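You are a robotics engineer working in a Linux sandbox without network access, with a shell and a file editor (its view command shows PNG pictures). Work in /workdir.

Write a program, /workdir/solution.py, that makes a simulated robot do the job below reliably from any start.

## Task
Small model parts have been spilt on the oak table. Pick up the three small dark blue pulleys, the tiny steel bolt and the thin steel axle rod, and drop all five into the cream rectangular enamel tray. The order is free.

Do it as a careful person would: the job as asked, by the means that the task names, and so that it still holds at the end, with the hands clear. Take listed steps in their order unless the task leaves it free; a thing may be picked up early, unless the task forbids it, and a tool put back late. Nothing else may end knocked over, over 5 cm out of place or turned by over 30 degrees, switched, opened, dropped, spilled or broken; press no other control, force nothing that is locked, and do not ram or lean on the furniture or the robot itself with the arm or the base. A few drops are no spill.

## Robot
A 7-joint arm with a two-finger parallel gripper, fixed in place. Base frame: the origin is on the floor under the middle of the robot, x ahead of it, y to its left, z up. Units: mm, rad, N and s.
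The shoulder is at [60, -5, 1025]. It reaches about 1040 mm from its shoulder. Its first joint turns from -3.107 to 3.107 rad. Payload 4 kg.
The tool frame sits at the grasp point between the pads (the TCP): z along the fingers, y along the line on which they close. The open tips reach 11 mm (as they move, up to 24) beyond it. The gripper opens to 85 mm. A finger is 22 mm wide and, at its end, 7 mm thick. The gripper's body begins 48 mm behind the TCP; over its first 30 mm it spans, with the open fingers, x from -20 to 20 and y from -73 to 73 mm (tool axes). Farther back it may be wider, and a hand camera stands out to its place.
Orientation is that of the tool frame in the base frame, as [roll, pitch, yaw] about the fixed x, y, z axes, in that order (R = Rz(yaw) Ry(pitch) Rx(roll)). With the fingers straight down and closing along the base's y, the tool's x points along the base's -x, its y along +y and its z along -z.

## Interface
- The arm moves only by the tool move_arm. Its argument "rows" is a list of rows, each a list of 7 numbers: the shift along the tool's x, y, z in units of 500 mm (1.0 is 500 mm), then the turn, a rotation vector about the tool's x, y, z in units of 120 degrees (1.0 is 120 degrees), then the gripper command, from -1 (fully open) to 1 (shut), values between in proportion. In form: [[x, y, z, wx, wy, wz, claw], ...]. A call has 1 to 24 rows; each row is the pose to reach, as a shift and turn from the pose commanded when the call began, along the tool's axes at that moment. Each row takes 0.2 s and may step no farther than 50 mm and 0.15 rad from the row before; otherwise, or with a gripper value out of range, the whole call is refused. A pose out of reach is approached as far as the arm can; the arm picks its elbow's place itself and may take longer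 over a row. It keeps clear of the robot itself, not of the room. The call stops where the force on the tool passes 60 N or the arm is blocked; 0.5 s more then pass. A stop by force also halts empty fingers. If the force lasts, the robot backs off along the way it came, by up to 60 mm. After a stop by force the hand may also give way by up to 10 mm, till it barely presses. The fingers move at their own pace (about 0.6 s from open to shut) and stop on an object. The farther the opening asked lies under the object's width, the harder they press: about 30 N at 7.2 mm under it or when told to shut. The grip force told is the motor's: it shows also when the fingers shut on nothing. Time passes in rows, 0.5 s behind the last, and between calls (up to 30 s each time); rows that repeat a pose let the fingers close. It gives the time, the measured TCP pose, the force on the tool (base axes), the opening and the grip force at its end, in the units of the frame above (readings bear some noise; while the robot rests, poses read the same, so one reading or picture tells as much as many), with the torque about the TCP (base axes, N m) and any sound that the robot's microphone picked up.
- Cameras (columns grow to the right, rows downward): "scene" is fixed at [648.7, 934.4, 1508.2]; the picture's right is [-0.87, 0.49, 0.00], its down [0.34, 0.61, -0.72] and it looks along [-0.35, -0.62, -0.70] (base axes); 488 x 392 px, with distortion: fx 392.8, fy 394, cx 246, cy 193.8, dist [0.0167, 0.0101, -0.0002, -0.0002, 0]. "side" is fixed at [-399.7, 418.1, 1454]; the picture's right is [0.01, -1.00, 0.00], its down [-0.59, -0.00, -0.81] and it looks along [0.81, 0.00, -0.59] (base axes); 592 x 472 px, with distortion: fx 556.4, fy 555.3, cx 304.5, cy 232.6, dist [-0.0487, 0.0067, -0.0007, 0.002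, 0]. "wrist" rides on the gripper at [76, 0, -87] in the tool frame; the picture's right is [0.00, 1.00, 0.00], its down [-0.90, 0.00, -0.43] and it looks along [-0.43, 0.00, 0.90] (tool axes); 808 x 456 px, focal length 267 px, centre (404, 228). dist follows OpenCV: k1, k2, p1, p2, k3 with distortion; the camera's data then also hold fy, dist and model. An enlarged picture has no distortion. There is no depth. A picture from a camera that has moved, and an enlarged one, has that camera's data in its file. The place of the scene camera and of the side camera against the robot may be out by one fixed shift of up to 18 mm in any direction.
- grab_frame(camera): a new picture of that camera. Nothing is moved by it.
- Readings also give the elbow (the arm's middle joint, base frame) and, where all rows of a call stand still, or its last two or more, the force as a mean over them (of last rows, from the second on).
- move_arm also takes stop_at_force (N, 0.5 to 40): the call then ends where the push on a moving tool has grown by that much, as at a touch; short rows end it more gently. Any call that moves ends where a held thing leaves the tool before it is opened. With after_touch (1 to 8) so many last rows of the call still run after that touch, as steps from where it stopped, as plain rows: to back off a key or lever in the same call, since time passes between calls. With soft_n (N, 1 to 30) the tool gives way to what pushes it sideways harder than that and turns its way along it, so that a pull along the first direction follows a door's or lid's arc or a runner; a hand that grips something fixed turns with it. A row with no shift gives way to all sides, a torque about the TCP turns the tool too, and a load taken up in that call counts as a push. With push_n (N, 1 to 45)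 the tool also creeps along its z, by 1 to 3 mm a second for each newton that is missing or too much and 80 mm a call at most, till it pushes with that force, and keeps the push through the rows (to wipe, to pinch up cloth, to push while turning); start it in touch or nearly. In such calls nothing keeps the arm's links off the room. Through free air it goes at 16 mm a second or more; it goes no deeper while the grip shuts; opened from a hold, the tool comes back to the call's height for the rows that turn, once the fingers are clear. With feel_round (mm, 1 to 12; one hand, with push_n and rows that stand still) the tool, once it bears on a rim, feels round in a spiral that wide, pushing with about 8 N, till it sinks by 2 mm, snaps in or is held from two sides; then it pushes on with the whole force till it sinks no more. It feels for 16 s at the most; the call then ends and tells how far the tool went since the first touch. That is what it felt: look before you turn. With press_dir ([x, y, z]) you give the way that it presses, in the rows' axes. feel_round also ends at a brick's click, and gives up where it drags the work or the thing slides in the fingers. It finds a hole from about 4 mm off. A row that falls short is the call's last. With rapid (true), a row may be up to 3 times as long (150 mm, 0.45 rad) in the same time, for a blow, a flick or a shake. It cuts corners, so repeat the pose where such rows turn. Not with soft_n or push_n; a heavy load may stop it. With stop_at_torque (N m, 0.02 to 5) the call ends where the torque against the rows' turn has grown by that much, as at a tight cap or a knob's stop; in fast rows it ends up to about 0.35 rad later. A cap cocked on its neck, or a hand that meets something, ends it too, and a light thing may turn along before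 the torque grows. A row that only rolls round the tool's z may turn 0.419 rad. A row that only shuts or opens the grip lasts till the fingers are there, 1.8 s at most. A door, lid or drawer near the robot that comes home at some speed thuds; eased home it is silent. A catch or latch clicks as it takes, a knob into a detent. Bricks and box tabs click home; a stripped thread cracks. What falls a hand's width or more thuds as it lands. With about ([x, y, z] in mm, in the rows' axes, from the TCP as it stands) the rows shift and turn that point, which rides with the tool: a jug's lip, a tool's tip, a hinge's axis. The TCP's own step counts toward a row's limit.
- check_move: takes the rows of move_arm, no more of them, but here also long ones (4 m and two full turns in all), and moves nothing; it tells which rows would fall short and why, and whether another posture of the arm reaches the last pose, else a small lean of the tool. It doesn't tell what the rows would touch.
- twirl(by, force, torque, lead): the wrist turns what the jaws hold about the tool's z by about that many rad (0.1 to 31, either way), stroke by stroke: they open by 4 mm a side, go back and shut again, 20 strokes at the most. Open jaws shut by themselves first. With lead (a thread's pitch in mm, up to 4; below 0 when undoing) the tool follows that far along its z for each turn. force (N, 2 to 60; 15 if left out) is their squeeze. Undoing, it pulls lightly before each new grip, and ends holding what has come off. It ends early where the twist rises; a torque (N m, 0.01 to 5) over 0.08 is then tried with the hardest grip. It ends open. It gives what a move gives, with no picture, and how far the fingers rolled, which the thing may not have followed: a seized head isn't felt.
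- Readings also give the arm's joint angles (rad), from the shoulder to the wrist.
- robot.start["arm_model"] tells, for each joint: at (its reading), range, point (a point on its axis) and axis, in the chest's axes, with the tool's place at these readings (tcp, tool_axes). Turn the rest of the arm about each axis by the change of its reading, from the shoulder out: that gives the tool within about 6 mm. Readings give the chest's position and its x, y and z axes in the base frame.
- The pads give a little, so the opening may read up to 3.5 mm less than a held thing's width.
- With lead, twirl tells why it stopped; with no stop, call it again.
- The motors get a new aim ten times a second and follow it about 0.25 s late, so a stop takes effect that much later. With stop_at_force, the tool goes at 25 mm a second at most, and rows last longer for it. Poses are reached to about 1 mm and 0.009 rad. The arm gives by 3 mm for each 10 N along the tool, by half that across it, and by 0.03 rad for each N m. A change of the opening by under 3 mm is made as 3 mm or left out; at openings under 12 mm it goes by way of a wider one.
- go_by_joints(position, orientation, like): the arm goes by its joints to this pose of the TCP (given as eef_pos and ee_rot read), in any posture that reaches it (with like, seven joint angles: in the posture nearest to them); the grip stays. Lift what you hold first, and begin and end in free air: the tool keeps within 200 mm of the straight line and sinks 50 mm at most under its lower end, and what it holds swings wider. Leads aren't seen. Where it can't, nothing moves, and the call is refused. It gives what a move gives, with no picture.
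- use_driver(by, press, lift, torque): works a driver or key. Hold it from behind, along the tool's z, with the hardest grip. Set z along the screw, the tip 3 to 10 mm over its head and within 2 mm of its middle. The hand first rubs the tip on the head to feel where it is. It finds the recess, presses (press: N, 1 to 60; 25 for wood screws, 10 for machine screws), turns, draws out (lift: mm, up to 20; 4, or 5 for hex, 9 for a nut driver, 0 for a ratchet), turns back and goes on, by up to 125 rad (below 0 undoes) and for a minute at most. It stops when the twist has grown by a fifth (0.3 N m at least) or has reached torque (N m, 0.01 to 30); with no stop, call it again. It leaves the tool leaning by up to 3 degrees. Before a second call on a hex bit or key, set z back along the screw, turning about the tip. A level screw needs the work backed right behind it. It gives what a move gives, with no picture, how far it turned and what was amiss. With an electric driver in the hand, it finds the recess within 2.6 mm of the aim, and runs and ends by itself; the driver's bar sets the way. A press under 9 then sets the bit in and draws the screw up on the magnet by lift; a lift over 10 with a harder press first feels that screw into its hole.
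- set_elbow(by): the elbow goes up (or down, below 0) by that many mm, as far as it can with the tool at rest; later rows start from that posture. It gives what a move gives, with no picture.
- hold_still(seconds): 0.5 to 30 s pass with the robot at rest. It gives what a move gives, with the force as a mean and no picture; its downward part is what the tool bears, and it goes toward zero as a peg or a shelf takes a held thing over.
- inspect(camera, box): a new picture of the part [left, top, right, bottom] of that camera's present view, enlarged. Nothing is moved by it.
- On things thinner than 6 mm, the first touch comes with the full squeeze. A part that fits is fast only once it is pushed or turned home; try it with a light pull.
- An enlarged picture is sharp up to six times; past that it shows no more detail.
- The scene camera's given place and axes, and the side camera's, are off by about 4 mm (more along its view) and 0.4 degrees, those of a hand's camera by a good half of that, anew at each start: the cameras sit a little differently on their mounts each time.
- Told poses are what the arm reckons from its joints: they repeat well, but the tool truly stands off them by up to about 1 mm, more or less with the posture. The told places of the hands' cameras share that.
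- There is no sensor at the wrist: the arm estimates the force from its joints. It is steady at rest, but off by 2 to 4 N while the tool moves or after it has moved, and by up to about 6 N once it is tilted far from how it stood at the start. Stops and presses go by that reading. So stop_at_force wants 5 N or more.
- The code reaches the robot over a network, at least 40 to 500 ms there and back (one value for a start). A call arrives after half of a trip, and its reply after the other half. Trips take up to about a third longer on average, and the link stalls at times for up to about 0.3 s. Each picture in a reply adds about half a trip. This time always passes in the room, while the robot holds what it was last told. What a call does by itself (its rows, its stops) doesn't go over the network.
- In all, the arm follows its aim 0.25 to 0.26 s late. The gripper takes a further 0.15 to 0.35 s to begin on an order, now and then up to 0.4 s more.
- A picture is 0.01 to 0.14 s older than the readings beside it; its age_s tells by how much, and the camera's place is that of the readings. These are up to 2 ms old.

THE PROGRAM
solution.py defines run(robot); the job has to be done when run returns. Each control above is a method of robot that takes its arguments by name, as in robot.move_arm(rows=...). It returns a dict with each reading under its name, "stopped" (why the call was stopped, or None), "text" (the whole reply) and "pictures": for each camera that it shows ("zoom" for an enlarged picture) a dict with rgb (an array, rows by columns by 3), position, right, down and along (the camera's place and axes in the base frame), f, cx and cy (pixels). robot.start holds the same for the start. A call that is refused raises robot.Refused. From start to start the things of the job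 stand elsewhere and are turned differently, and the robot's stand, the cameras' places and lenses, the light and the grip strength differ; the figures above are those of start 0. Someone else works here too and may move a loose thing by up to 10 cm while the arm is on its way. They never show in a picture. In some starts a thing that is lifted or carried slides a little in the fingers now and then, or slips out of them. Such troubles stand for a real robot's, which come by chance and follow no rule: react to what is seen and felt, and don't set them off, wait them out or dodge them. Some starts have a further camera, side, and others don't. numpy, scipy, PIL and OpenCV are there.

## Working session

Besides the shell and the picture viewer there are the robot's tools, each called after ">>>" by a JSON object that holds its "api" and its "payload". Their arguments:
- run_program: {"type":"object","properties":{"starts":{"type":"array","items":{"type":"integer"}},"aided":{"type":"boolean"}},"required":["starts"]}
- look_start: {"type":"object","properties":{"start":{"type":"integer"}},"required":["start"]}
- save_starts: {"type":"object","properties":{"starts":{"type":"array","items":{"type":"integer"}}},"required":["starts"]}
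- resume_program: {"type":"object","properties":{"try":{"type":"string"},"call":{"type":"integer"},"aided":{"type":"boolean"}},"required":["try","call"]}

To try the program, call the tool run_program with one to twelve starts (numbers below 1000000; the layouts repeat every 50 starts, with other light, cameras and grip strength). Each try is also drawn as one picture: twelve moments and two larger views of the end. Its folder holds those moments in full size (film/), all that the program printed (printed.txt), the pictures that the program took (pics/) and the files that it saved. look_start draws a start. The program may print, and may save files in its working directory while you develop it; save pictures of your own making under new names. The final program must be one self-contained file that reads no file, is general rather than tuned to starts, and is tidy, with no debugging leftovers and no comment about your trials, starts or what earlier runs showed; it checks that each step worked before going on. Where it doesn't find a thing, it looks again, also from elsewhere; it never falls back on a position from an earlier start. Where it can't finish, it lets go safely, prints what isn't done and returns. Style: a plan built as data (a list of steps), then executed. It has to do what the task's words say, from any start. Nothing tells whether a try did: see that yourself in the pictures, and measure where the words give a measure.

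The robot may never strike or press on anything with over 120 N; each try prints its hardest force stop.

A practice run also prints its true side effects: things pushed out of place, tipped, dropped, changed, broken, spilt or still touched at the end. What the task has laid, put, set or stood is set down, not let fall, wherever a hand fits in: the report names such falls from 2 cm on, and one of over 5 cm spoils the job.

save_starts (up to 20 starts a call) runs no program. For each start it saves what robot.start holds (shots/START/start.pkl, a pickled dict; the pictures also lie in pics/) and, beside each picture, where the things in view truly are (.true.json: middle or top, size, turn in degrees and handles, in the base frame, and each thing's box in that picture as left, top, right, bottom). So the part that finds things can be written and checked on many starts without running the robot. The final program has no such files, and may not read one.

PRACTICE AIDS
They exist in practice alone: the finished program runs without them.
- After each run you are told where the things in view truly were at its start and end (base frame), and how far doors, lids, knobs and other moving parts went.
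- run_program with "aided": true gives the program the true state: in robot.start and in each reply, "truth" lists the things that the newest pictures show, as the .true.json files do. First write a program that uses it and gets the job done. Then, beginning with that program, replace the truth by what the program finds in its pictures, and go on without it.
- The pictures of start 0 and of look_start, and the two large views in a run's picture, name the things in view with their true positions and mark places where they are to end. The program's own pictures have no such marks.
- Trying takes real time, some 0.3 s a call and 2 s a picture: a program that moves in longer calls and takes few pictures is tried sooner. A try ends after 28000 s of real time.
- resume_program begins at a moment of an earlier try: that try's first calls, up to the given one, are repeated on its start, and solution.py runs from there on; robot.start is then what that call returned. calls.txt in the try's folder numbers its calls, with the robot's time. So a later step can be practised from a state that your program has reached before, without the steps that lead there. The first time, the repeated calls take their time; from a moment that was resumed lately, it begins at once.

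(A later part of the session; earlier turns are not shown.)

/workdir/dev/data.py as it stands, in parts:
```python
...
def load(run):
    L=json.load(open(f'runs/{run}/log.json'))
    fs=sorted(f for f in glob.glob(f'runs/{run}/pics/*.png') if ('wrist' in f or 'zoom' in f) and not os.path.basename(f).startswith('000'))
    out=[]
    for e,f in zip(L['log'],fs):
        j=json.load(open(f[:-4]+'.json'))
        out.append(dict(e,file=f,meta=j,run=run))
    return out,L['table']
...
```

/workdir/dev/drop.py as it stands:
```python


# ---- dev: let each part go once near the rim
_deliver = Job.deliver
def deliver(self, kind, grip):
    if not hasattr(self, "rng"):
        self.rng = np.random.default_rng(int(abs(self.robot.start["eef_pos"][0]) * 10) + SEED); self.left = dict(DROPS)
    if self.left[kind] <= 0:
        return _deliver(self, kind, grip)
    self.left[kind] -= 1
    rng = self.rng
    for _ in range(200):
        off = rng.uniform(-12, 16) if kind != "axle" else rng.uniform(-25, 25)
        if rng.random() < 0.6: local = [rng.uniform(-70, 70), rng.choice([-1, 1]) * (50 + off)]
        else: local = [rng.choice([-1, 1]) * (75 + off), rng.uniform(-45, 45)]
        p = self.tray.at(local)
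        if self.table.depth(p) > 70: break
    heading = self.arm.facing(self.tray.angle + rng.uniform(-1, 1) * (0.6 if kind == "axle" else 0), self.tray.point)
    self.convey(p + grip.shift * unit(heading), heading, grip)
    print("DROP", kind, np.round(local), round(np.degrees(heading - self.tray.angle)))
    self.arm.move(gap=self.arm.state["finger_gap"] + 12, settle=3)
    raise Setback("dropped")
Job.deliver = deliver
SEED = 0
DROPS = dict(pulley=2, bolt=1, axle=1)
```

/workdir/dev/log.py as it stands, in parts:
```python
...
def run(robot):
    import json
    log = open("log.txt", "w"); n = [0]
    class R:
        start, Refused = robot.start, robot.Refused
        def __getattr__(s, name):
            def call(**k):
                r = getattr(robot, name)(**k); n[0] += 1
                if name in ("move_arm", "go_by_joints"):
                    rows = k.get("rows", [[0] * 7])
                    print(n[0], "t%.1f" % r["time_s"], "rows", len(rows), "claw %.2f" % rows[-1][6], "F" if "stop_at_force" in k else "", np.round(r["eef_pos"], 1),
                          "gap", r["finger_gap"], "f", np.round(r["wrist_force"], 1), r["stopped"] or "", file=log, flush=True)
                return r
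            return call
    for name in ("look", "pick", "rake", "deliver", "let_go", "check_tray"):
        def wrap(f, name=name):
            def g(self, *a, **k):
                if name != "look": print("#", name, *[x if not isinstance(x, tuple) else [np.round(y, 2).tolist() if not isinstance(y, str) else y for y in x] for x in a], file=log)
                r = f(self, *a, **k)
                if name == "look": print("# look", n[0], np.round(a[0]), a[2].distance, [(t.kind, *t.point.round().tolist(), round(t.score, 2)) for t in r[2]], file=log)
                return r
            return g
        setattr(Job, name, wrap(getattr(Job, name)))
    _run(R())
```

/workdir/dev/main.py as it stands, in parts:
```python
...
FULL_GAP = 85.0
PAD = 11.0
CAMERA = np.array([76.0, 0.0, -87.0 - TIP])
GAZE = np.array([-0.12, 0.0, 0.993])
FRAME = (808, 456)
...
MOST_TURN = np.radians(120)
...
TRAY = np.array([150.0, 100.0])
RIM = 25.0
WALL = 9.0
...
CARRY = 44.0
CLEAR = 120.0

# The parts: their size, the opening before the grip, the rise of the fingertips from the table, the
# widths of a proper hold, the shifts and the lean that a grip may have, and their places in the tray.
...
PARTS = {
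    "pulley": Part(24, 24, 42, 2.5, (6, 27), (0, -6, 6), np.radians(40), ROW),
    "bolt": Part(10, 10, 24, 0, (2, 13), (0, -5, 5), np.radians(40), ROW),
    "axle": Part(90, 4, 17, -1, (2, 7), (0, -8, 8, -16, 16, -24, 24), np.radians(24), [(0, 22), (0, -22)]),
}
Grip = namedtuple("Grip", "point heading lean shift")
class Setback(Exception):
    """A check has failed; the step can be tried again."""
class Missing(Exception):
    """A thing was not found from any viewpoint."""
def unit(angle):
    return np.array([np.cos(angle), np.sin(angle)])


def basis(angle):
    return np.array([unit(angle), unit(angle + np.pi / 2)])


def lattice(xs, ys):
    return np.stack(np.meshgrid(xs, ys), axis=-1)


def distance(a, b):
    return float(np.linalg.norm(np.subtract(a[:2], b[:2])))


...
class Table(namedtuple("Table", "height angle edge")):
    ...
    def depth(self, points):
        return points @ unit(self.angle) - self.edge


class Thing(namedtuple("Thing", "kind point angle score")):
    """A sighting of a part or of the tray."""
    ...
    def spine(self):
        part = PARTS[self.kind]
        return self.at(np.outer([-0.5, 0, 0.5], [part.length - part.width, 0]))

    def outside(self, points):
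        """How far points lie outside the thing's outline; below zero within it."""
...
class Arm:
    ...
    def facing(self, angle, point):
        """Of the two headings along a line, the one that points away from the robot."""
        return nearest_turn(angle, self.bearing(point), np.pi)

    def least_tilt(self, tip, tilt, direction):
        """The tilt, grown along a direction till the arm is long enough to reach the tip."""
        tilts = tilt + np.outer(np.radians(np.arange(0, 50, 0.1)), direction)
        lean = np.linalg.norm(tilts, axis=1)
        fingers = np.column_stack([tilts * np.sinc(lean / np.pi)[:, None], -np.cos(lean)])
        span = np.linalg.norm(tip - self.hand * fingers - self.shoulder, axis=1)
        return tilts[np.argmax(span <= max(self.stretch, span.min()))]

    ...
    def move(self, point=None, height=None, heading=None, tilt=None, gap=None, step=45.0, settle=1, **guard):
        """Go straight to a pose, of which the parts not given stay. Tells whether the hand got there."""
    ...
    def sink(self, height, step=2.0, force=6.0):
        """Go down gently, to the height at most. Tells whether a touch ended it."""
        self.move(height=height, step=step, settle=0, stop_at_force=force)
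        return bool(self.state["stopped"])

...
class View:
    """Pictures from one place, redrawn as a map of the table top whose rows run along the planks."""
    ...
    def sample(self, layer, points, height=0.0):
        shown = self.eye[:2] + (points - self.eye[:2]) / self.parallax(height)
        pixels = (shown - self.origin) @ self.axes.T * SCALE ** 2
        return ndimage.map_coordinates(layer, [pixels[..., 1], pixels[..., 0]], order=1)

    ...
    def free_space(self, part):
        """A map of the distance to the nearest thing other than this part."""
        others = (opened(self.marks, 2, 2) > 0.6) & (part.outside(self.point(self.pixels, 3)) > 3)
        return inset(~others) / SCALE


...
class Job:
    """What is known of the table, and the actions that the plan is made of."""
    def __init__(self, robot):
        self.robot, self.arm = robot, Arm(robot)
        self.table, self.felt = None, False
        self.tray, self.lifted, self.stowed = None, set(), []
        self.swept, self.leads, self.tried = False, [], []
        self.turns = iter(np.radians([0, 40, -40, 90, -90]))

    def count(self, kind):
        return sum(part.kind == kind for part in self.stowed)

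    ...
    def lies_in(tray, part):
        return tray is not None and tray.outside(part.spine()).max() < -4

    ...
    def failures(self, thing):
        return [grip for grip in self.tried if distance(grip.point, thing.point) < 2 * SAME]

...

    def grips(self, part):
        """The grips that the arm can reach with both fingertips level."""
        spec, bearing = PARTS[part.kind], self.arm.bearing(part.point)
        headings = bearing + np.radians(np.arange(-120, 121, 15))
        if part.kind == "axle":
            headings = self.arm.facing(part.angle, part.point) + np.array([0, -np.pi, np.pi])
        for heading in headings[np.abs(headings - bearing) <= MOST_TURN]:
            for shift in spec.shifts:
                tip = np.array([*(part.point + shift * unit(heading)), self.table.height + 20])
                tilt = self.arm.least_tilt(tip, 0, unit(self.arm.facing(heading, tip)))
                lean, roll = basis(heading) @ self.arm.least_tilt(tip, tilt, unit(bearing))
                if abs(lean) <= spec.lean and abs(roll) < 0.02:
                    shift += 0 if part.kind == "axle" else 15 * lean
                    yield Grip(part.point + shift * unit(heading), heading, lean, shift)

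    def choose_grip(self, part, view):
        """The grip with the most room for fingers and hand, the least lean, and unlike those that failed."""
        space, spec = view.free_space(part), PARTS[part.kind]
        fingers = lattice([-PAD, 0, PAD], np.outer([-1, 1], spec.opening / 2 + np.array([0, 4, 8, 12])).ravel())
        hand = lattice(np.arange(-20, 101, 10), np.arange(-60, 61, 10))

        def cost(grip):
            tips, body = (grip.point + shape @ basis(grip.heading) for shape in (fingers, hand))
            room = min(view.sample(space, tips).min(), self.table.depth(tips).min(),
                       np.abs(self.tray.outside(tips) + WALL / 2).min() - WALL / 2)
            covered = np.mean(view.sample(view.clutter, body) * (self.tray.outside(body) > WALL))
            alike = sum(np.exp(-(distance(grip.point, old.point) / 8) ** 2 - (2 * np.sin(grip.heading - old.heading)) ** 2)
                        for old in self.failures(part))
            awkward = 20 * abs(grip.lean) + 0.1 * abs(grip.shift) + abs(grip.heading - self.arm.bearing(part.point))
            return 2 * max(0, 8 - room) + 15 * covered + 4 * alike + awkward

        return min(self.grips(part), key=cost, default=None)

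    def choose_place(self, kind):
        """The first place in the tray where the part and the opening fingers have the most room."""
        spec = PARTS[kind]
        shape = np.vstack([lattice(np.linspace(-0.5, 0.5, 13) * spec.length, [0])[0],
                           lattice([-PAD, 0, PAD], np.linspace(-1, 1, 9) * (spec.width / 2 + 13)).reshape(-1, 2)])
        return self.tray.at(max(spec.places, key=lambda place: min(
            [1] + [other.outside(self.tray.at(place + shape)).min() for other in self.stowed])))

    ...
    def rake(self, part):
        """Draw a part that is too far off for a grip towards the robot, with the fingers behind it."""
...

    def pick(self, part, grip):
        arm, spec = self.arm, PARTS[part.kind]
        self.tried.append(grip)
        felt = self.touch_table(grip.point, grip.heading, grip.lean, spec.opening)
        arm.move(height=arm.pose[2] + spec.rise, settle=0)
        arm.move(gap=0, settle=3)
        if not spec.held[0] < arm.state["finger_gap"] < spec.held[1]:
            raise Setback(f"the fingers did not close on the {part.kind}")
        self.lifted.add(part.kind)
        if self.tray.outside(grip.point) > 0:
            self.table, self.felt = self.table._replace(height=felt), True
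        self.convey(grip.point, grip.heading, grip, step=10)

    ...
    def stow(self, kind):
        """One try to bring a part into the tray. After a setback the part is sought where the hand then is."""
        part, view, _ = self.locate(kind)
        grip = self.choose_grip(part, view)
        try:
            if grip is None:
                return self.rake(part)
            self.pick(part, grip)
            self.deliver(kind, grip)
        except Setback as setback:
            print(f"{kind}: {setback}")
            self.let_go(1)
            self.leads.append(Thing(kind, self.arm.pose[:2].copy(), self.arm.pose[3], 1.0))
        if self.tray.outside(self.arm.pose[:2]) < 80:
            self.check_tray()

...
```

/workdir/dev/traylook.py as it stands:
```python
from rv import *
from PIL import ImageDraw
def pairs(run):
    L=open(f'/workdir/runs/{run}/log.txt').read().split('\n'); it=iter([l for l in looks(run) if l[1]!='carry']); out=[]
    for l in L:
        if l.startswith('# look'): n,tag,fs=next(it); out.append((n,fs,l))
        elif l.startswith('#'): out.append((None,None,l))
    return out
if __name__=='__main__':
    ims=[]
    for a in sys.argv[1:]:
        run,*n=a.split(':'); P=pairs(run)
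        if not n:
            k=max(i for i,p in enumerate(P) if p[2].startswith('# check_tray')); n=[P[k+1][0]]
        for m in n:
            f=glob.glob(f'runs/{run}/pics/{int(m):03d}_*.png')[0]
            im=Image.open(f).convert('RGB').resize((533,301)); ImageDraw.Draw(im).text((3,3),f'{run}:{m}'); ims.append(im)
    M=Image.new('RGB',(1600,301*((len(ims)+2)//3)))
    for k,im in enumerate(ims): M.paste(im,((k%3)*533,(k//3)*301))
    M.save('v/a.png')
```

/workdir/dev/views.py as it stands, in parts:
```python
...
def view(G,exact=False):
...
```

View /workdir/v/a.png

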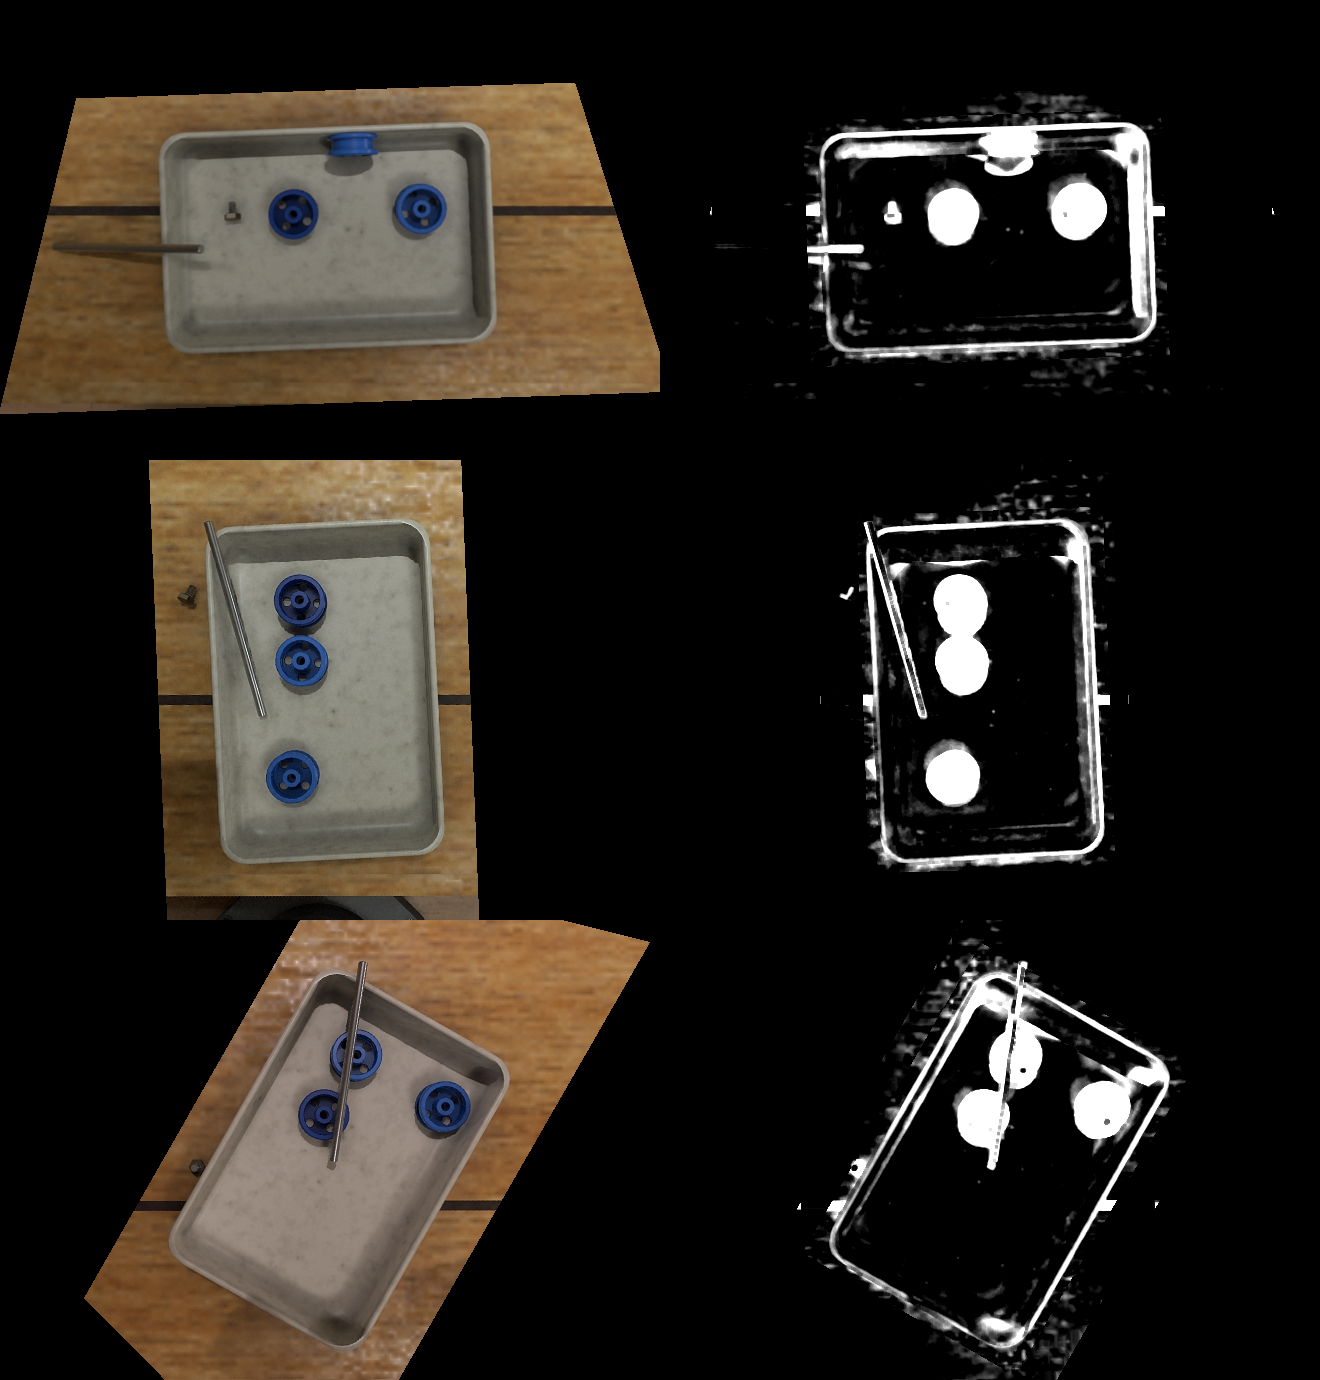

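```bash
cd /workdir && python3 - <<'E'
s=open('dev/main.py').read()
def rep(a,b):
    global s
    assert s.count(a)==1,a
    s=s.replace(a,b)
a=s.index('    def grips(self, part):'); b=s.index('    def choose_place(self, kind):')
s=s[:a]+'''    def grips(self, part):
        """The grips that the arm can reach with both fingertips level and clear of the tray."""
        spec, bearing = PARTS[part.kind], self.arm.bearing(part.point)
        outline = lattice(np.linspace(-1, 1, 3) * (PAD + 4), np.linspace(-1, 1, 7) * (spec.opening / 2 + FINGER + 2))
        headings = bearing + np.radians(np.arange(-120, 121, 15))
        if part.kind == "axle":
            headings = self.arm.facing(part.angle, part.point) + np.array([0, -np.pi, np.pi])
        for heading in headings[np.abs(headings - bearing) <= MOST_TURN]:
            for shift in spec.shifts:
                tip = np.array([*(part.point + shift * unit(heading)), self.table.height + 20])
                tilt = self.arm.least_tilt(tip, 0, unit(self.arm.facing(heading, tip)))
                lean, roll = basis(heading) @ self.arm.least_tilt(tip, tilt, unit(bearing))
                shift += 0 if part.kind == "axle" else 15 * lean
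                point = part.point + shift * unit(heading)
                clear = self.tray.outside(point + outline @ basis(heading)).min() > 0
                if clear and abs(lean) <= spec.lean and abs(roll) < 0.02:
                    yield Grip(point, heading, lean, shift)

    def choose_grip(self, part, view):
        """The grip with the most room for fingers and hand, the least lean, and unlike those that failed."""
        space, spec = view.free_space(part), PARTS[part.kind]
        fingers = lattice([-PAD, 0, PAD], np.outer([-1, 1], spec.opening / 2 + np.linspace(0, FINGER, 4)).ravel())
        hand = lattice(np.arange(-20, 101, 10), np.arange(-60, 61, 10))

        def cost(grip):
            tips, body = (grip.point + shape @ basis(grip.heading) for shape in (fingers, hand))
            room = min(view.sample(space, tips).min(), self.table.depth(tips).min(), self.tray.outside(tips).min())
            covered = np.mean(view.sample(view.clutter, body) * (self.tray.outside(body) > WALL))
            alike = sum(np.exp(-(distance(grip.point, old.point) / 8) ** 2 - (2 * np.sin(grip.heading - old.heading)) ** 2)
                        for old in self.failures(part))
            awkward = 20 * abs(grip.lean) + 0.1 * abs(grip.shift) + abs(grip.heading - self.arm.bearing(part.point))
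            return 2 * max(0, 8 - room) + 15 * covered + 4 * alike + awkward

        return min(self.grips(part), key=cost, default=None)

'''+s[b:]
rep('PAD = 11.0\n','PAD = 11.0\nFINGER = 14.0\n')
rep('''    def pick(self, part, grip):''','''    def push(self, start, way, length, height):
        """Lower the shut fingers to a height over the table, and push gently with the back of one."""
        arm, level = self.arm, self.table.height
        heading = arm.facing(np.arctan2(way[1], way[0]) + np.pi / 2, start)
        if not arm.move(start, level + CLEAR, heading, [0, 0], 0) or arm.sink(level + height, 4):
            raise Setback("the fingers did not get down for a push")
        arm.move(start + length * way, level + height, step=3, stop_at_force=8)
        arm.move(arm.pose[:2] - 4 * way, settle=0)

    def tip_in(self, axle):
        """Push an axle that leans out over the rim along itself, till it sinks into the tray."""
        end = max(axle.spine(), key=self.tray.outside)
        way = (axle.point - end) / distance(axle.point, end)
        self.push(end - (FINGER + 10) * way, way, PARTS["axle"].length / 2 + 15, RIM + 2.5)

    def make_room(self, part):
        """Slide the tray a little away from a part that lies too close to it for the fingers."""
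        local = basis(self.tray.angle) @ (part.point - self.tray.point)
        side = np.argmax(np.abs(local) - TRAY / 2)
        way = -np.sign(local[side]) * basis(self.tray.angle)[side]
        for length in range(5, MOST_SLIDE, 5):
            if any(self.grips(part._replace(point=part.point - (length - 5) * way))):
                break
        if np.linalg.norm(self.slid + length * way) > MOST_SLIDE:
            raise Missing(f"no room can be made beside the {part.kind}")
        self.slid += length * way
        self.push(self.tray.point - (TRAY[side] / 2 + FINGER + 8) * way, way, length + 11, RIM - 9)

    def pick(self, part, grip):''')
rep('''        if self.tray.outside(grip.point) > 0:
            self.table, self.felt = self.table._replace(height=felt), True
''','''        self.table, self.felt = self.table._replace(height=felt), True
''')
rep('''        grip = self.choose_grip(part, view)
        try:
            if grip is None:
                return self.rake(part)
            self.pick(part, grip)
            self.deliver(kind, grip)
''','''        grip, apart = self.choose_grip(part, view), self.tray.outside(part.point)
        try:
            if kind == "axle" and apart < 0:
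                self.tip_in(part)
            elif grip is not None:
                self.pick(part, grip)
                self.deliver(kind, grip)
            elif apart < 50:
                self.make_room(part)
                self.leads.append(part)
            else:
                self.rake(part)
''')
rep('''        self.swept, self.leads, self.tried = False, [], []
''','''        self.swept, self.leads, self.tried, self.slid = False, [], [], np.zeros(2)
''')
rep('CLEAR = 120.0\n','CLEAR = 120.0\nMOST_SLIDE = 40\n')
rep('.max() < -4','.max() < -3')
open('dev/main.py','w').write(s)
E
sed -i 's/"rake", "deliver"/"rake", "tip_in", "make_room", "deliver"/' dev/log.py
cat > dev/aid.py <<'E'


# ---- dev: truth in place of the steel detectors, and a record of each look
import json
RECORD = []; LAST = {}
_look, _parts = Job.look, View.parts
class Spy:
    def __init__(s, robot): s.r = robot; s.Refused = robot.Refused; s.start = robot.start
    def __getattr__(s, name):
        def call(**k):
            r = getattr(s.r, name)(**k)
            if name == "inspect":
                for t in r.get("truth", []): LAST[(t["name"], round(t["centre"][0]), round(t["centre"][1]))] = t
            return r
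        return call
def look(self, point, heading, lens):
    if not isinstance(self.robot, Spy): self.robot = Spy(self.robot)
    LAST.clear()
    r = _look(self, point, heading, lens)
    RECORD.append(dict(point=[float(x) for x in point], half=lens.half, table=[float(x) for x in self.table], truth=list(LAST.values()),
                       tray=None if self.tray is None else [*map(float, self.tray.point), float(self.tray.angle)]))
    json.dump(RECORD, open("looks.json", "w"))
    return r
def parts(self, tray):
    found = _parts(self, tray)
    if not CHEAT: return found
    out = [p for p in found if p.kind == "pulley"]
    for t in LAST.values():
        for kind in ("bolt", "axle"):
            if t["name"] in ("small steel bolt", "medium steel axle") and kind in t["name"]:
                out.append(Thing(kind, np.array(t["centre"][:2], float), np.radians(t["yaw"] + 90), 0.9))
    if not any(p.kind == "bolt" for p in out): out += [p for p in found if p.kind == "bolt" and p.score > 0.6]
    return out
Job.look, View.parts = look, parts
CHEAT = True
E
python3 - <<'E'
s=open('/workdir/dev/drop.py').read()
s=s.replace('off = rng.uniform(-12, 16) if kind != "axle" else rng.uniform(-25, 25)','off = rng.uniform(1, 18) if kind != "axle" else rng.uniform(*((-25, 5) if self.left[kind] == 0 else (0, 25)))')
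s=s.replace('DROPS = dict(pulley=2, bolt=1, axle=1)','DROPS = dict(pulley=1, bolt=3, axle=3)')
open('/workdir/dev/drop.py','w').write(s)
E
cat dev/main.py dev/drop.py dev/aid.py dev/log.py > solution.py; python3 -c "import solution"; python3 -c "
import json,glob
print(json.load(open(glob.glob('shots/1/pics/*wrist.true.json')[0])))" | cut -c1-900
```

```text
{'time_s': 0.0, 'things': [{'name': 'small blue pulley', 'centre': [374.0, 523.0, 765.0], 'size': [24.0, 24.0, 10.0], 'yaw': 83.0, 'tilt': 0, 'foot_top_z': [760.0, 770.0], 'box': [496, 216, 515, 234]}, {'name': 'enamel parts tray', 'centre': [432.0, 277.0, 772.0], 'size': [150.0, 100.0, 25.0], 'yaw': 67.0, 'tilt': 0, 'foot_top_z': [760.0, 785.0], 'box': [277, 217, 393, 305]}, {'name': 'small blue pulley', 'centre': [717.0, 89.0, 765.0], 'size': [24.0, 24.0, 10.0], 'yaw': -121.0, 'tilt': 0, 'foot_top_z': [760.0, 770.0]}, {'name': 'small blue pulley', 'centre': [198.0, 477.0, 765.0], 'size': [24.0, 24.0, 10.0], 'yaw': -79.0, 'tilt': 0, 'foot_top_z': [760.0, 770.0], 'box': [479, 72, 503, 97]}, {'name': 'small steel bolt', 'centre': [752.0, 184.0, 764.0], 'size': [8.0, 7.0, 9.0], 'yaw': -9.0, 'tilt': 0, 'foot_top_z': [760.0, 769.0]}, {'name': 'medium steel axle', 'centre': [563.0, 253.0, 762
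```

```bash
cd /workdir && python3 - <<'E'
s=open('/workdir/dev/drop.py').read()
s=s.replace('        if rng.random() < 0.6','        if kind == "bolt" and self.left[kind] == 2: off += 50\n        if rng.random() < 0.6')
s=s.replace('if self.table.depth(p) > 70','if 70 < self.table.depth(p) < 240')
open('/workdir/dev/drop.py','w').write(s)
E
cat dev/main.py dev/drop.py dev/aid.py dev/log.py > solution.py; python3 -c "import solution"
```

```text
(no output)
```

>>> {"api": "run_program", "payload": {"starts": [25,26,28,29], "aided": true}}

```text
start 25: the program ran to its end; ended at 545 s after 247 calls; force stops 0; side effects: none; picture: runs/015_start25/film.png
truly, at the start (base frame, mm): small blue pulley middle [257.0, 610.0, 765.0], turned 90.0 degrees; enamel parts tray middle [435.0, 358.0, 772.0], turned 119.0 degrees; small blue pulley middle [541.0, 473.0, 765.0], turned 104.0 degrees; small blue pulley middle [348.0, 490.0, 765.0], turned 105.0 degrees; small steel bolt middle [566.0, 323.0, 764.0], turned -67.0 degrees; medium steel axle middle [726.0, 179.0, 762.0], turned 131.0 degrees
truly, at the end (base frame, mm): small blue pulley middle [385.0, 376.0, 769.0], turned 145.0 degrees; enamel parts tray middle [410.0, 345.0, 772.0], turned 117.0 degrees; small blue pulley middle [411.0, 323.0, 769.0], turned -175.0 degrees; small blue pulley middle [398.0, 350.0, 769.0], turned -179.0 degrees; small steel bolt middle [443.0, 305.0, 767.0], turned 92.0 degrees; medium steel axle middle [434.0, 353.0, 766.0], turned -153.0 degrees; medium perforated strip middle [611.0, 470.0, 761.0], turned -41.0 degrees; brass flywheel middle [541.0, 584.0, 764.0], turned -45.0 degrees; tie-on ticket middle [614.0, 584.0, 760.0], turned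 160.0 degrees
truly, parts that move: electric motor shaft turns from 0 (shut) to 360 (open) degrees: 0 at the start, 0 to 0 on the way, 0 at the end; electric motor reversing lever turns from 0 (shut) to 28 (open) degrees: 0 at the start, 0 to 0 on the way, 0 at the end; nickel motor reversing lever turns from 0 (shut) to 24 (open) degrees: -0 at the start, -0 to -0 on the way, -0 at the end; nickel motor brake lever turns from 0 (shut) to 20 (open) degrees: -0 at the start, -0 to -0 on the way, -0 at the end; brown motor brake lever turns from 0 (shut) to 20 (open) degrees: -0 at the start, -0 to -0 on the way, -0 at the end; red motor reversing lever turns from 0 (shut) to 16 (open) degrees: -0 at the start, -0 to -0 on the way, -0 at the end; brown motor reversing lever turns from 0 (shut) to -24 (open) degrees: 0 at the start, 0 to 0 on the way, 0 at the end; red motor brake lever turns from 0 (shut) to 14 (open) degrees: -0 at the start, -0 to -0 on the way, -0 at the end
pulley: the part slipped from the fingers
pulley: the part slipped from the fingers
DROP bolt [-138.   12.] 180
bolt: dropped
DROP bolt [-60.  62.] 180
bolt: dropped
DROP bolt [58. 64.] 180
bolt: dropped
DROP axle [-66.  58.] 157
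axle: dropped
DROP axle [26. 54.] 155
axle: dropped
DROP axle [56. 49.] 154
axle: dropped
All five parts are seen lying in the tray.

start 26: the program ran to its end; ended at 865 s after 404 calls; force stops 1, the hardest at 60 N; side effects: none; picture: runs/015_start26/film.png
truly, at the start (base frame, mm): small blue pulley middle [222.0, 478.0, 765.0], turned -89.0 degrees; enamel parts tray middle [529.0, 379.0, 772.0], turned 14.0 degrees; small blue pulley middle [602.0, 139.0, 765.0], turned 15.0 degrees; small blue pulley middle [175.0, 598.0, 765.0], turned 178.0 degrees; medium steel axle middle [752.0, 116.0, 762.0], turned 168.0 degrees
truly, at the end (base frame, mm): small blue pulley middle [519.0, 383.0, 769.0], turned -113.0 degrees; enamel parts tray middle [539.0, 374.0, 772.0], turned 15.0 degrees; small blue pulley middle [550.0, 391.0, 769.0], turned 14.0 degrees; small blue pulley middle [579.0, 398.0, 769.0], turned -99.0 degrees; small steel bolt middle [491.0, 378.0, 768.0], turned 105.0 degrees; medium steel axle middle [576.0, 354.0, 777.0], turned 101.0 degrees; knurled brush cap middle [772.0, 409.0, 814.0], turned -45.0 degrees; medium perforated strip middle [611.0, 470.0, 761.0], turned -41.0 degrees; electric motor shaft middle [771.0, 408.0, 792.0], turned to 0.0 degrees (shut 0.0, open 360.0); electric motor middle [800.0, 397.0, 792.0], turned -45.0 degrees; nickel motor reversing lever middle [869.0, 473.0, 856.0], turned to -0.0 degrees (shut 0.0, open 24.0); red motor reversing lever middle [786.0, 571.0, 837.0], turned to -0.0 degrees (shut 0.0, open 16.0); brass flywheel middle [541.0, 584.0, 764.0], turned -45.0 degrees; brown motor brake lever middle [805.0, 518.0, 808.0], turned to -0.0 degrees (shut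 0.0, open 20.0); tie-on ticket middle [614.0, 584.0, 760.0], turned 160.0 degrees; red thread middle [699.0, 557.0, 763.0]
truly, parts that move: electric motor shaft turns from 0 (shut) to 360 (open) degrees: 0 at the start, 0 to 0 on the way, 0 at the end; electric motor reversing lever turns from 0 (shut) to 28 (open) degrees: 0 at the start, 0 to 0 on the way, 0 at the end; nickel motor reversing lever turns from 0 (shut) to 24 (open) degrees: -0 at the start, -0 to -0 on the way, -0 at the end; nickel motor brake lever turns from 0 (shut) to 20 (open) degrees: -0 at the start, -0 to -0 on the way, -0 at the end; brown motor brake lever turns from 0 (shut) to 20 (open) degrees: -0 at the start, -0 to -0 on the way, -0 at the end; red motor reversing lever turns from 0 (shut) to 16 (open) degrees: -0 at the start, -0 to -0 on the way, -0 at the end; brown motor reversing lever turns from 0 (shut) to -24 (open) degrees: 0 at the start, 0 to 0 on the way, 0 at the end; red motor brake lever turns from 0 (shut) to 14 (open) degrees: -0 at the start, -0 to -0 on the way, -0 at the end
DROP pulley [ 57. -53.] 180
pulley: dropped
DROP bolt [-62. 113.] 180
bolt: dropped
DROP bolt [85. 12.] 180
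bolt: dropped
DROP bolt [ 46. -67.] 180
bolt: dropped
DROP axle [ 44. -70.] 157
axle: dropped
DROP axle [-40. -68.] 150
axle: dropped
DROP axle [-30.  45.] 169
axle: dropped
put the axle into the tray: no axle was found
put the axle into the tray: no axle was found
Not done: put the axle into the tray

start 28: the program ran to its end; ended at 551 s after 227 calls; force stops 0; side effects: none; picture: runs/015_start28/film.png
truly, at the start (base frame, mm): small blue pulley middle [329.0, 613.0, 765.0], turned -122.0 degrees; enamel parts tray middle [402.0, 526.0, 772.0], turned -142.0 degrees; small blue pulley middle [642.0, 376.0, 765.0], turned 98.0 degrees; small blue pulley middle [162.0, 661.0, 765.0], turned 134.0 degrees; medium steel axle middle [824.0, 203.0, 762.0], turned 157.0 degrees
truly, at the end (base frame, mm): small blue pulley middle [430.0, 571.0, 769.0], turned 121.0 degrees; enamel parts tray middle [397.0, 531.0, 772.0], turned -141.0 degrees; small blue pulley middle [384.0, 531.0, 769.0], turned 107.0 degrees; small blue pulley middle [407.0, 551.0, 769.0], turned 107.0 degrees; small steel bolt middle [359.0, 507.0, 767.0], turned -140.0 degrees; medium steel axle middle [415.0, 514.0, 766.0], turned -51.0 degrees; brass flywheel middle [505.0, 619.0, 764.0], turned -45.0 degrees; medium perforated strip middle [576.0, 506.0, 761.0], turned -41.0 degrees; tie-on ticket middle [579.0, 619.0, 760.0], turned 160.0 degrees; grease brush middle [447.0, 732.0, 765.0], turned -37.0 degrees; red thread middle [663.0, 592.0, 763.0]; knurled brush cap middle [737.0, 444.0, 814.0], turned -45.0 degrees; electric motor shaft middle [736.0, 443.0, 792.0], turned to 0.0 degrees (shut 0.0, open 360.0); red motor reversing lever middle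 [751.0, 607.0, 837.0], turned to -0.0 degrees (shut 0.0, open 16.0); red motor brake lever middle [729.0, 595.0, 788.0], turned to -0.0 degrees (shut 0.0, open 14.0); grease tin lid middle [502.0, 799.0, 779.0], turned -45.0 degrees
truly, parts that move: electric motor shaft turns from 0 (shut) to 360 (open) degrees: 0 at the start, 0 to 0 on the way, 0 at the end; electric motor reversing lever turns from 0 (shut) to 28 (open) degrees: 0 at the start, 0 to 0 on the way, 0 at the end; nickel motor reversing lever turns from 0 (shut) to 24 (open) degrees: -0 at the start, -0 to -0 on the way, -0 at the end; nickel motor brake lever turns from 0 (shut) to 20 (open) degrees: -0 at the start, -0 to -0 on the way, -0 at the end; brown motor brake lever turns from 0 (shut) to 20 (open) degrees: -0 at the start, -0 to -0 on the way, -0 at the end; red motor brake lever turns from 0 (shut) to 14 (open) degrees: -0 at the start, -0 to -0 on the way, -0 at the end; red motor reversing lever turns from 0 (shut) to 16 (open) degrees: -0 at the start, -0 to -0 on the way, -0 at the end; brown motor reversing lever turns from 0 (shut) to -24 (open) degrees: 0 at the start, 0 to 0 on the way, 0 at the end
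pulley: the fingers did not close on the pulley
DROP pulley [-33. -67.] 180
pulley: dropped
DROP bolt [ 49. 117.] 180
bolt: dropped
DROP bolt [ 63. -58.] 180
bolt: dropped
DROP bolt [36. 52.] 180
bolt: dropped
DROP axle [68. 54.] 178
axle: dropped
DROP axle [89. 11.] 195
axle: dropped
DROP axle [ 54. -10.] 174
axle: dropped
All five parts are seen lying in the tray.

start 29: the program ran to its end; ended at 432 s after 213 calls; force stops 0; side effects: none; picture: runs/015_start29/film.png
truly, at the start (base frame, mm): small blue pulley middle [333.0, 680.0, 765.0], turned 123.0 degrees; enamel parts tray middle [416.0, 424.0, 772.0], turned 102.0 degrees; small blue pulley middle [793.0, 222.0, 765.0], turned -4.0 degrees; small blue pulley middle [273.0, 550.0, 765.0], turned 76.0 degrees; small steel bolt middle [479.0, 270.0, 764.0], turned -6.0 degrees; medium steel axle middle [729.0, 287.0, 762.0], turned 135.0 degrees
truly, at the end (base frame, mm): small blue pulley middle [393.0, 437.0, 769.0], turned 159.0 degrees; enamel parts tray middle [406.0, 422.0, 772.0], turned 103.0 degrees; small blue pulley middle [399.0, 408.0, 769.0], turned 81.0 degrees; small blue pulley middle [387.0, 464.0, 769.0], turned 121.0 degrees; small steel bolt middle [406.0, 379.0, 768.0], turned -136.0 degrees; medium steel axle middle [440.0, 401.0, 766.0], turned 35.0 degrees; brass flywheel middle [541.0, 584.0, 764.0], turned -45.0 degrees; medium perforated strip middle [611.0, 470.0, 761.0], turned -41.0 degrees; grease brush middle [482.0, 697.0, 765.0], turned -37.0 degrees; tie-on ticket middle [614.0, 584.0, 760.0], turned 160.0 degrees; red thread middle [699.0, 557.0, 763.0]
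truly, parts that move: electric motor shaft turns from 0 (shut) to 360 (open) degrees: 0 at the start, 0 to 0 on the way, 0 at the end; electric motor reversing lever turns from 0 (shut) to 28 (open) degrees: 0 at the start, 0 to 0 on the way, 0 at the end; nickel motor reversing lever turns from 0 (shut) to 24 (open) degrees: -0 at the start, -0 to -0 on the way, -0 at the end; inner terminal nut turns from 0 (shut) to 360 (open) degrees: 0 at the start, 0 to 0 on the way, 0 at the end; nickel motor brake lever turns from 0 (shut) to 20 (open) degrees: -0 at the start, -0 to -0 on the way, -0 at the end; brown motor brake lever turns from 0 (shut) to 20 (open) degrees: -0 at the start, -0 to -0 on the way, -0 at the end; red motor reversing lever turns from 0 (shut) to 16 (open) degrees: -0 at the start, -0 to -0 on the way, -0 at the end; brown motor reversing lever turns from 0 (shut) to -24 (open) degrees: 0 at the start, 0 to 0 on the way, 0 at the end
DROP pulley [90.  9.] 180
pulley: dropped
DROP bolt [ 38. 116.] 180
bolt: dropped
DROP bolt [-28. -63.] 180
bolt: dropped
DROP bolt [-27.  61.] 180
bolt: dropped
DROP axle [-9. 74.] 153
axle: dropped
DROP axle [-87. -32.] 157
axle: dropped
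DROP axle [57. 42.] 185
axle: dropped
All five parts are seen lying in the tray.
```

```bash
cd /workdir && grep -c "make_room\|tip_in" runs/015_*/log.txt; grep -B4 -A4 -i "passed\|60 N\|blocked" runs/015_start26/log.txt | cut -c1-330 | head -30; echo; for r in 25 26 28 29; do grep -A7 "# make_room\|# tip_in" runs/015_start$r/log.txt | grep -v "^#.look\|^--\|check_tray"| cut -c1-100 | head -20; done
```

```text
runs/015_start25/log.txt:3
runs/015_start26/log.txt:2
runs/015_start28/log.txt:1
runs/015_start29/log.txt:1
91 t207.3 rows 16 claw 0.44 F [705.3 277.  826.9] gap 23.6 f [-0.4  0.   1.3] 
92 t212.9 rows 24 claw 0.44 F [706.1 277.3 784.2] gap 23.6 f [-2.4  0.5  5.8] 
93 t214.3 rows 3 claw 0.44 F [706.1 277.2 784.3] gap 23.6 f [-1.2 -0.6  2.2] stopped in row 3: the force on the tool changed by as much as was asked; the commanded pose now lies on the row's line, as far along as the tool got
94 t215.4 rows 1 claw 0.44  [705.4 276.6 784.5] gap 23.6 f [-0.5 -0.1  1.8] 
95 t216.9 rows 4 claw 1.00  [705.  276.7 787. ] gap 3.6 f [-0.6  0.2  1.2] stopped in row 2: the force on the tool passed its limit at 60 N (the readings are from after the stop); the commanded pose is now the measured one
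96 t218.9 rows 6 claw 1.00  [705.2 276.6 827.9] gap 3.6 f [-1.2 -0.2  0.1] 
# deliver bolt [[705.0, 277.0], 0.41, 0.0, 0.0]
97 t220.6 rows 4 claw 1.00  [616.5 286.6 827.8] gap 3.6 f [-0.6  0.9  2.1] 
98 t222.6 rows 4 claw 0.63  [616.4 286.7 827.7] gap 16.0 f [-0.5  0.9  2.3] 

# make_room ['bolt', [458.0, 434.0], 2.6, 0.9]
127 t274.3 rows 10 claw 1.00  [503.3 390.5 903.4] gap 0.0 f [ 1.5 -0.1  1.2] 
128 t280.0 rows 24 claw 1.00 F [502.2 390.7 807.7] gap 0.0 f [ 2.6 -0.1 -0.6] 
129 t281.2 rows 2 claw 1.00 F [503.1 390.6 799.5] gap 0.0 f [ 2.3 -0.4  0.7] 
130 t284.0 rows 10 claw 1.00 F [480.3 377.9 800.5] gap 0.0 f [0.5 0.2 0.8] 
131 t285.1 rows 1 claw 1.00  [483.2 379.6 800.5] gap 0.0 f [-0.6 -0.5  1. ] 
132 t286.5 rows 3 claw 1.00  [483.5 379.8 904.5] gap 0.0 f [ 1.8  1.3 -0.3] 
# make_room ['bolt', [509.0, 331.0], 1.57, 0.9]
150 t327.8 rows 12 claw 1.00  [492.4 384.6 903.2] gap 0.0 f [1.  0.5 0.3] 
151 t333.4 rows 24 claw 1.00 F [492.8 384.3 807.3] gap 0.0 f [0.8 0.2 1.9] 
152 t334.6 rows 2 claw 1.00 F [492.  383.8 799.8] gap 0.0 f [1.3 0.2 0.8] 
153 t337.0 rows 8 claw 1.00 F [474.7 374.1 800.9] gap 0.0 f [1.7 1.5 0.3] 
154 t338.0 rows 1 claw 1.00  [477.8 376.2 800. ] gap 0.0 f [1.4 0.8 0.9] 
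155 t339.6 rows 3 claw 1.00  [477.7 375.7 904.5] gap 0.0 f [ 2.   1.4 -0.5] 
# make_room ['axle', [459.0, 433.0], 1.97, 0.9]
192 t422.3 rows 2 claw 1.00  [485.9 378.7 904.1] gap 0.0 f [ 0.4  0.7 -0.2] 
193 t427.9 rows 24 claw 1.00 F [486.  379.1 808.5] gap 0.0 f [ 1.1 -0.4  1.9] 
194 t429.1 rows 2 claw 1.00 F [485.7 378.6 800.4] gap 0.0 f [2.6 0.  0.7] 
195 t431.5 rows 8 claw 1.00 F [467.7 369.7 800.6] gap 0.0 f [2.7 0.6 0. ] 
196 t432.4 rows 1 claw 1.00  [470.9 370.6 800.9] gap 0.0 f [2.1 0.3 0.6] 
# make_room ['bolt', [448.0, 349.0], -1.31, 0.9]
118 t269.1 rows 9 claw 1.00  [433.6 355.5 904.1] gap 0.0 f [-1.6  0.3  1.1] 
119 t274.8 rows 24 claw 1.00 F [433.1 355.6 807.5] gap 0.0 f [ 1.5 -0.5  0.6] 
120 t276.0 rows 2 claw 1.00 F [433.3 355.8 800.7] gap 0.0 f [0.3 0.3 2.4] 
121 t278.4 rows 8 claw 1.00 F [453.  360.8 800. ] gap 0.0 f [-1.5 -0.6  0.7] 
122 t279.5 rows 1 claw 1.00  [449.5 360.2 799.9] gap 0.0 f [ 0.  -0.4  0.1] 
123 t280.9 rows 3 claw 1.00  [449.4 360.1 904.5] gap 0.0 f [ 0.3 -0.3  0. ] 
# make_room ['axle', [473.0, 437.0], 3.02, 0.9]
171 t397.5 rows 4 claw 1.00  [517.1 452.5 904. ] gap 0.0 f [-1.1 -1.5  1.1] 
172 t403.1 rows 24 claw 1.00 F [517.1 453.1 808.8] gap 0.0 f [-1.  -1.2  0.6] 
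173 t404.4 rows 2 claw 1.00 F [516.8 453.1 799.7] gap 0.0 f [-0.8 -0.1  0.3] 
174 t406.8 rows 8 claw 1.00 F [522.3 433.  801.1] gap 0.0 f [-1.4  0.  -0.1] 
175 t407.8 rows 1 claw 1.00  [521.5 436.8 800.7] gap 0.0 f [-1.6 -0.1 -0.8] 
176 t409.3 rows 3 claw 1.00  [521.2 436.8 904.7] gap 0.0 f [-0.5  0.1  0. ] 
# make_room ['bolt', [437.0, 472.0], 0.99, 0.9]
143 t339.0 rows 3 claw 1.00  [451.3 468.8 903.8] gap 0.0 f [ 0.  -0.3  0. ] 
144 t344.8 rows 24 claw 1.00 F [450.8 468.7 810.4] gap 0.0 f [ 0.8 -0.3 -0.1] 
145 t346.4 rows 3 claw 1.00 F [451.1 468.9 800. ] gap 0.0 f [-0.2  0.1  0.2] 
146 t348.9 rows 8 claw 1.00 F [438.3 485.3 799.9] gap 0.0 f [ 0.5 -1.5 -0.5] 
147 t350.0 rows 1 claw 1.00  [440.8 481.5 799.6] gap 0.0 f [ 0.1 -0.1 -0.3] 
148 t351.5 rows 3 claw 1.00  [440.6 481.2 904.1] gap 0.0 f [ 0.5 -0.9 -0.2] 
# make_room ['bolt', [471.0, 468.0], 3.94, 0.9]
147 t293.8 rows 8 claw 1.00  [486.8 443.7 904.2] gap 0.0 f [-0.7 -0.2  0.7] 
148 t299.2 rows 24 claw 1.00 F [486.7 443.3 810.7] gap 0.0 f [ 0.3 -0.1 -0.7] 
149 t300.4 rows 3 claw 1.00 F [486.4 444.1 800.5] gap 0.0 f [-0.4  0.9 -1. ] 
150 t302.5 rows 8 claw 1.00 F [465.9 438.3 800.1] gap 0.0 f [-0.1  0.  -0.1] 
151 t303.3 rows 1 claw 1.00  [469.8 439.5 800.4] gap 0.0 f [-0.6 -0.3 -0.1] 
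152 t304.5 rows 3 claw 1.00  [469.8 438.8 904.3] gap 0.0 f [-0.7  0.4 -0.7] 
```

```bash
cd /workdir && tac runs/015_start26/log.txt | grep -m1 -B24 "# deliver axle" | tac | grep "^#" | cut -c1-260; python3 dev/traylook.py 015_start26 015_start29 015_start28
```

```text
# deliver axle [[536.01, 460.84], -0.03, 0.0, -24]
# let_go 1
# check_tray
# look 207 [537. 376.] 235 [('tray', 538.0, 375.0, 0.99), ('pulley', 579.0, 399.0, 0.95), ('pulley', 517.0, 383.0, 0.92), ('pulley', 549.0, 392.0, 0.91), ('bolt', 491.0, 378.0, 0.9), ('axle', 576.0, 354.0, 0.9)]
# look 209 [553. 339.] 235 [('tray', 540.0, 374.0, 0.72), ('pulley', 581.0, 400.0, 0.92), ('pulley', 551.0, 392.0, 0.87), ('pulley', 520.0, 383.0, 0.85), ('bolt', 491.0, 378.0, 0.9), ('axle', 576.0, 354.0, 0.9)]
# look 211 [576. 354.] 235 [('tray', 542.0, 375.0, 0.72), ('pulley', 580.0, 399.0, 0.94), ('pulley', 550.0, 392.0, 0.87), ('pulley', 519.0, 383.0, 0.82), ('bolt', 491.0, 378.0, 0.9), ('axle', 576.0, 354.0, 0.9)]
# look 214 [576. 354.] 450 [('tray', 541.0, 375.0, 1.06), ('pulley', 579.0, 399.0, 0.99), ('pulley', 549.0, 392.0, 0.92), ('pulley', 518.0, 383.0, 0.92), ('bolt', 491.0, 378.0, 0.9), ('axle', 576.0, 354.0, 0.9)]
# look 217 [148. 765.] 450 [('bolt', 491.0, 378.0, 0.9), ('axle', 576.0, 354.0, 0.9)]
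# look 219 [576. 354.] 235 [('tray', 542.0, 375.0, 0.71), ('pulley', 581.0, 400.0, 0.94), ('pulley', 550.0, 392.0, 0.87), ('pulley', 519.0, 383.0, 0.82), ('bolt', 491.0, 378.0, 0.9), ('axle', 576.0, 354.0, 0.9)]
# look 222 [576. 354.] 450 [('tray', 541.0, 375.0, 1.06), ('pulley', 579.0, 399.0, 0.99), ('pulley', 549.0, 392.0, 0.92), ('pulley', 518.0, 383.0, 0.92), ('bolt', 491.0, 378.0, 0.9), ('axle', 576.0, 354.0, 0.9)]
# look 225 [374. 539.] 450 [('bolt', 491.0, 378.0, 0.9), ('axle', 576.0, 354.0, 0.9)]
# look 227 [576. 354.] 235 [('tray', 542.0, 375.0, 0.72), ('pulley', 581.0, 400.0, 0.94), ('pulley', 550.0, 392.0, 0.87), ('pulley', 519.0, 383.0, 0.82), ('bolt', 491.0, 378.0, 0.9), ('axle', 576.0, 354.0, 0.9)]
```

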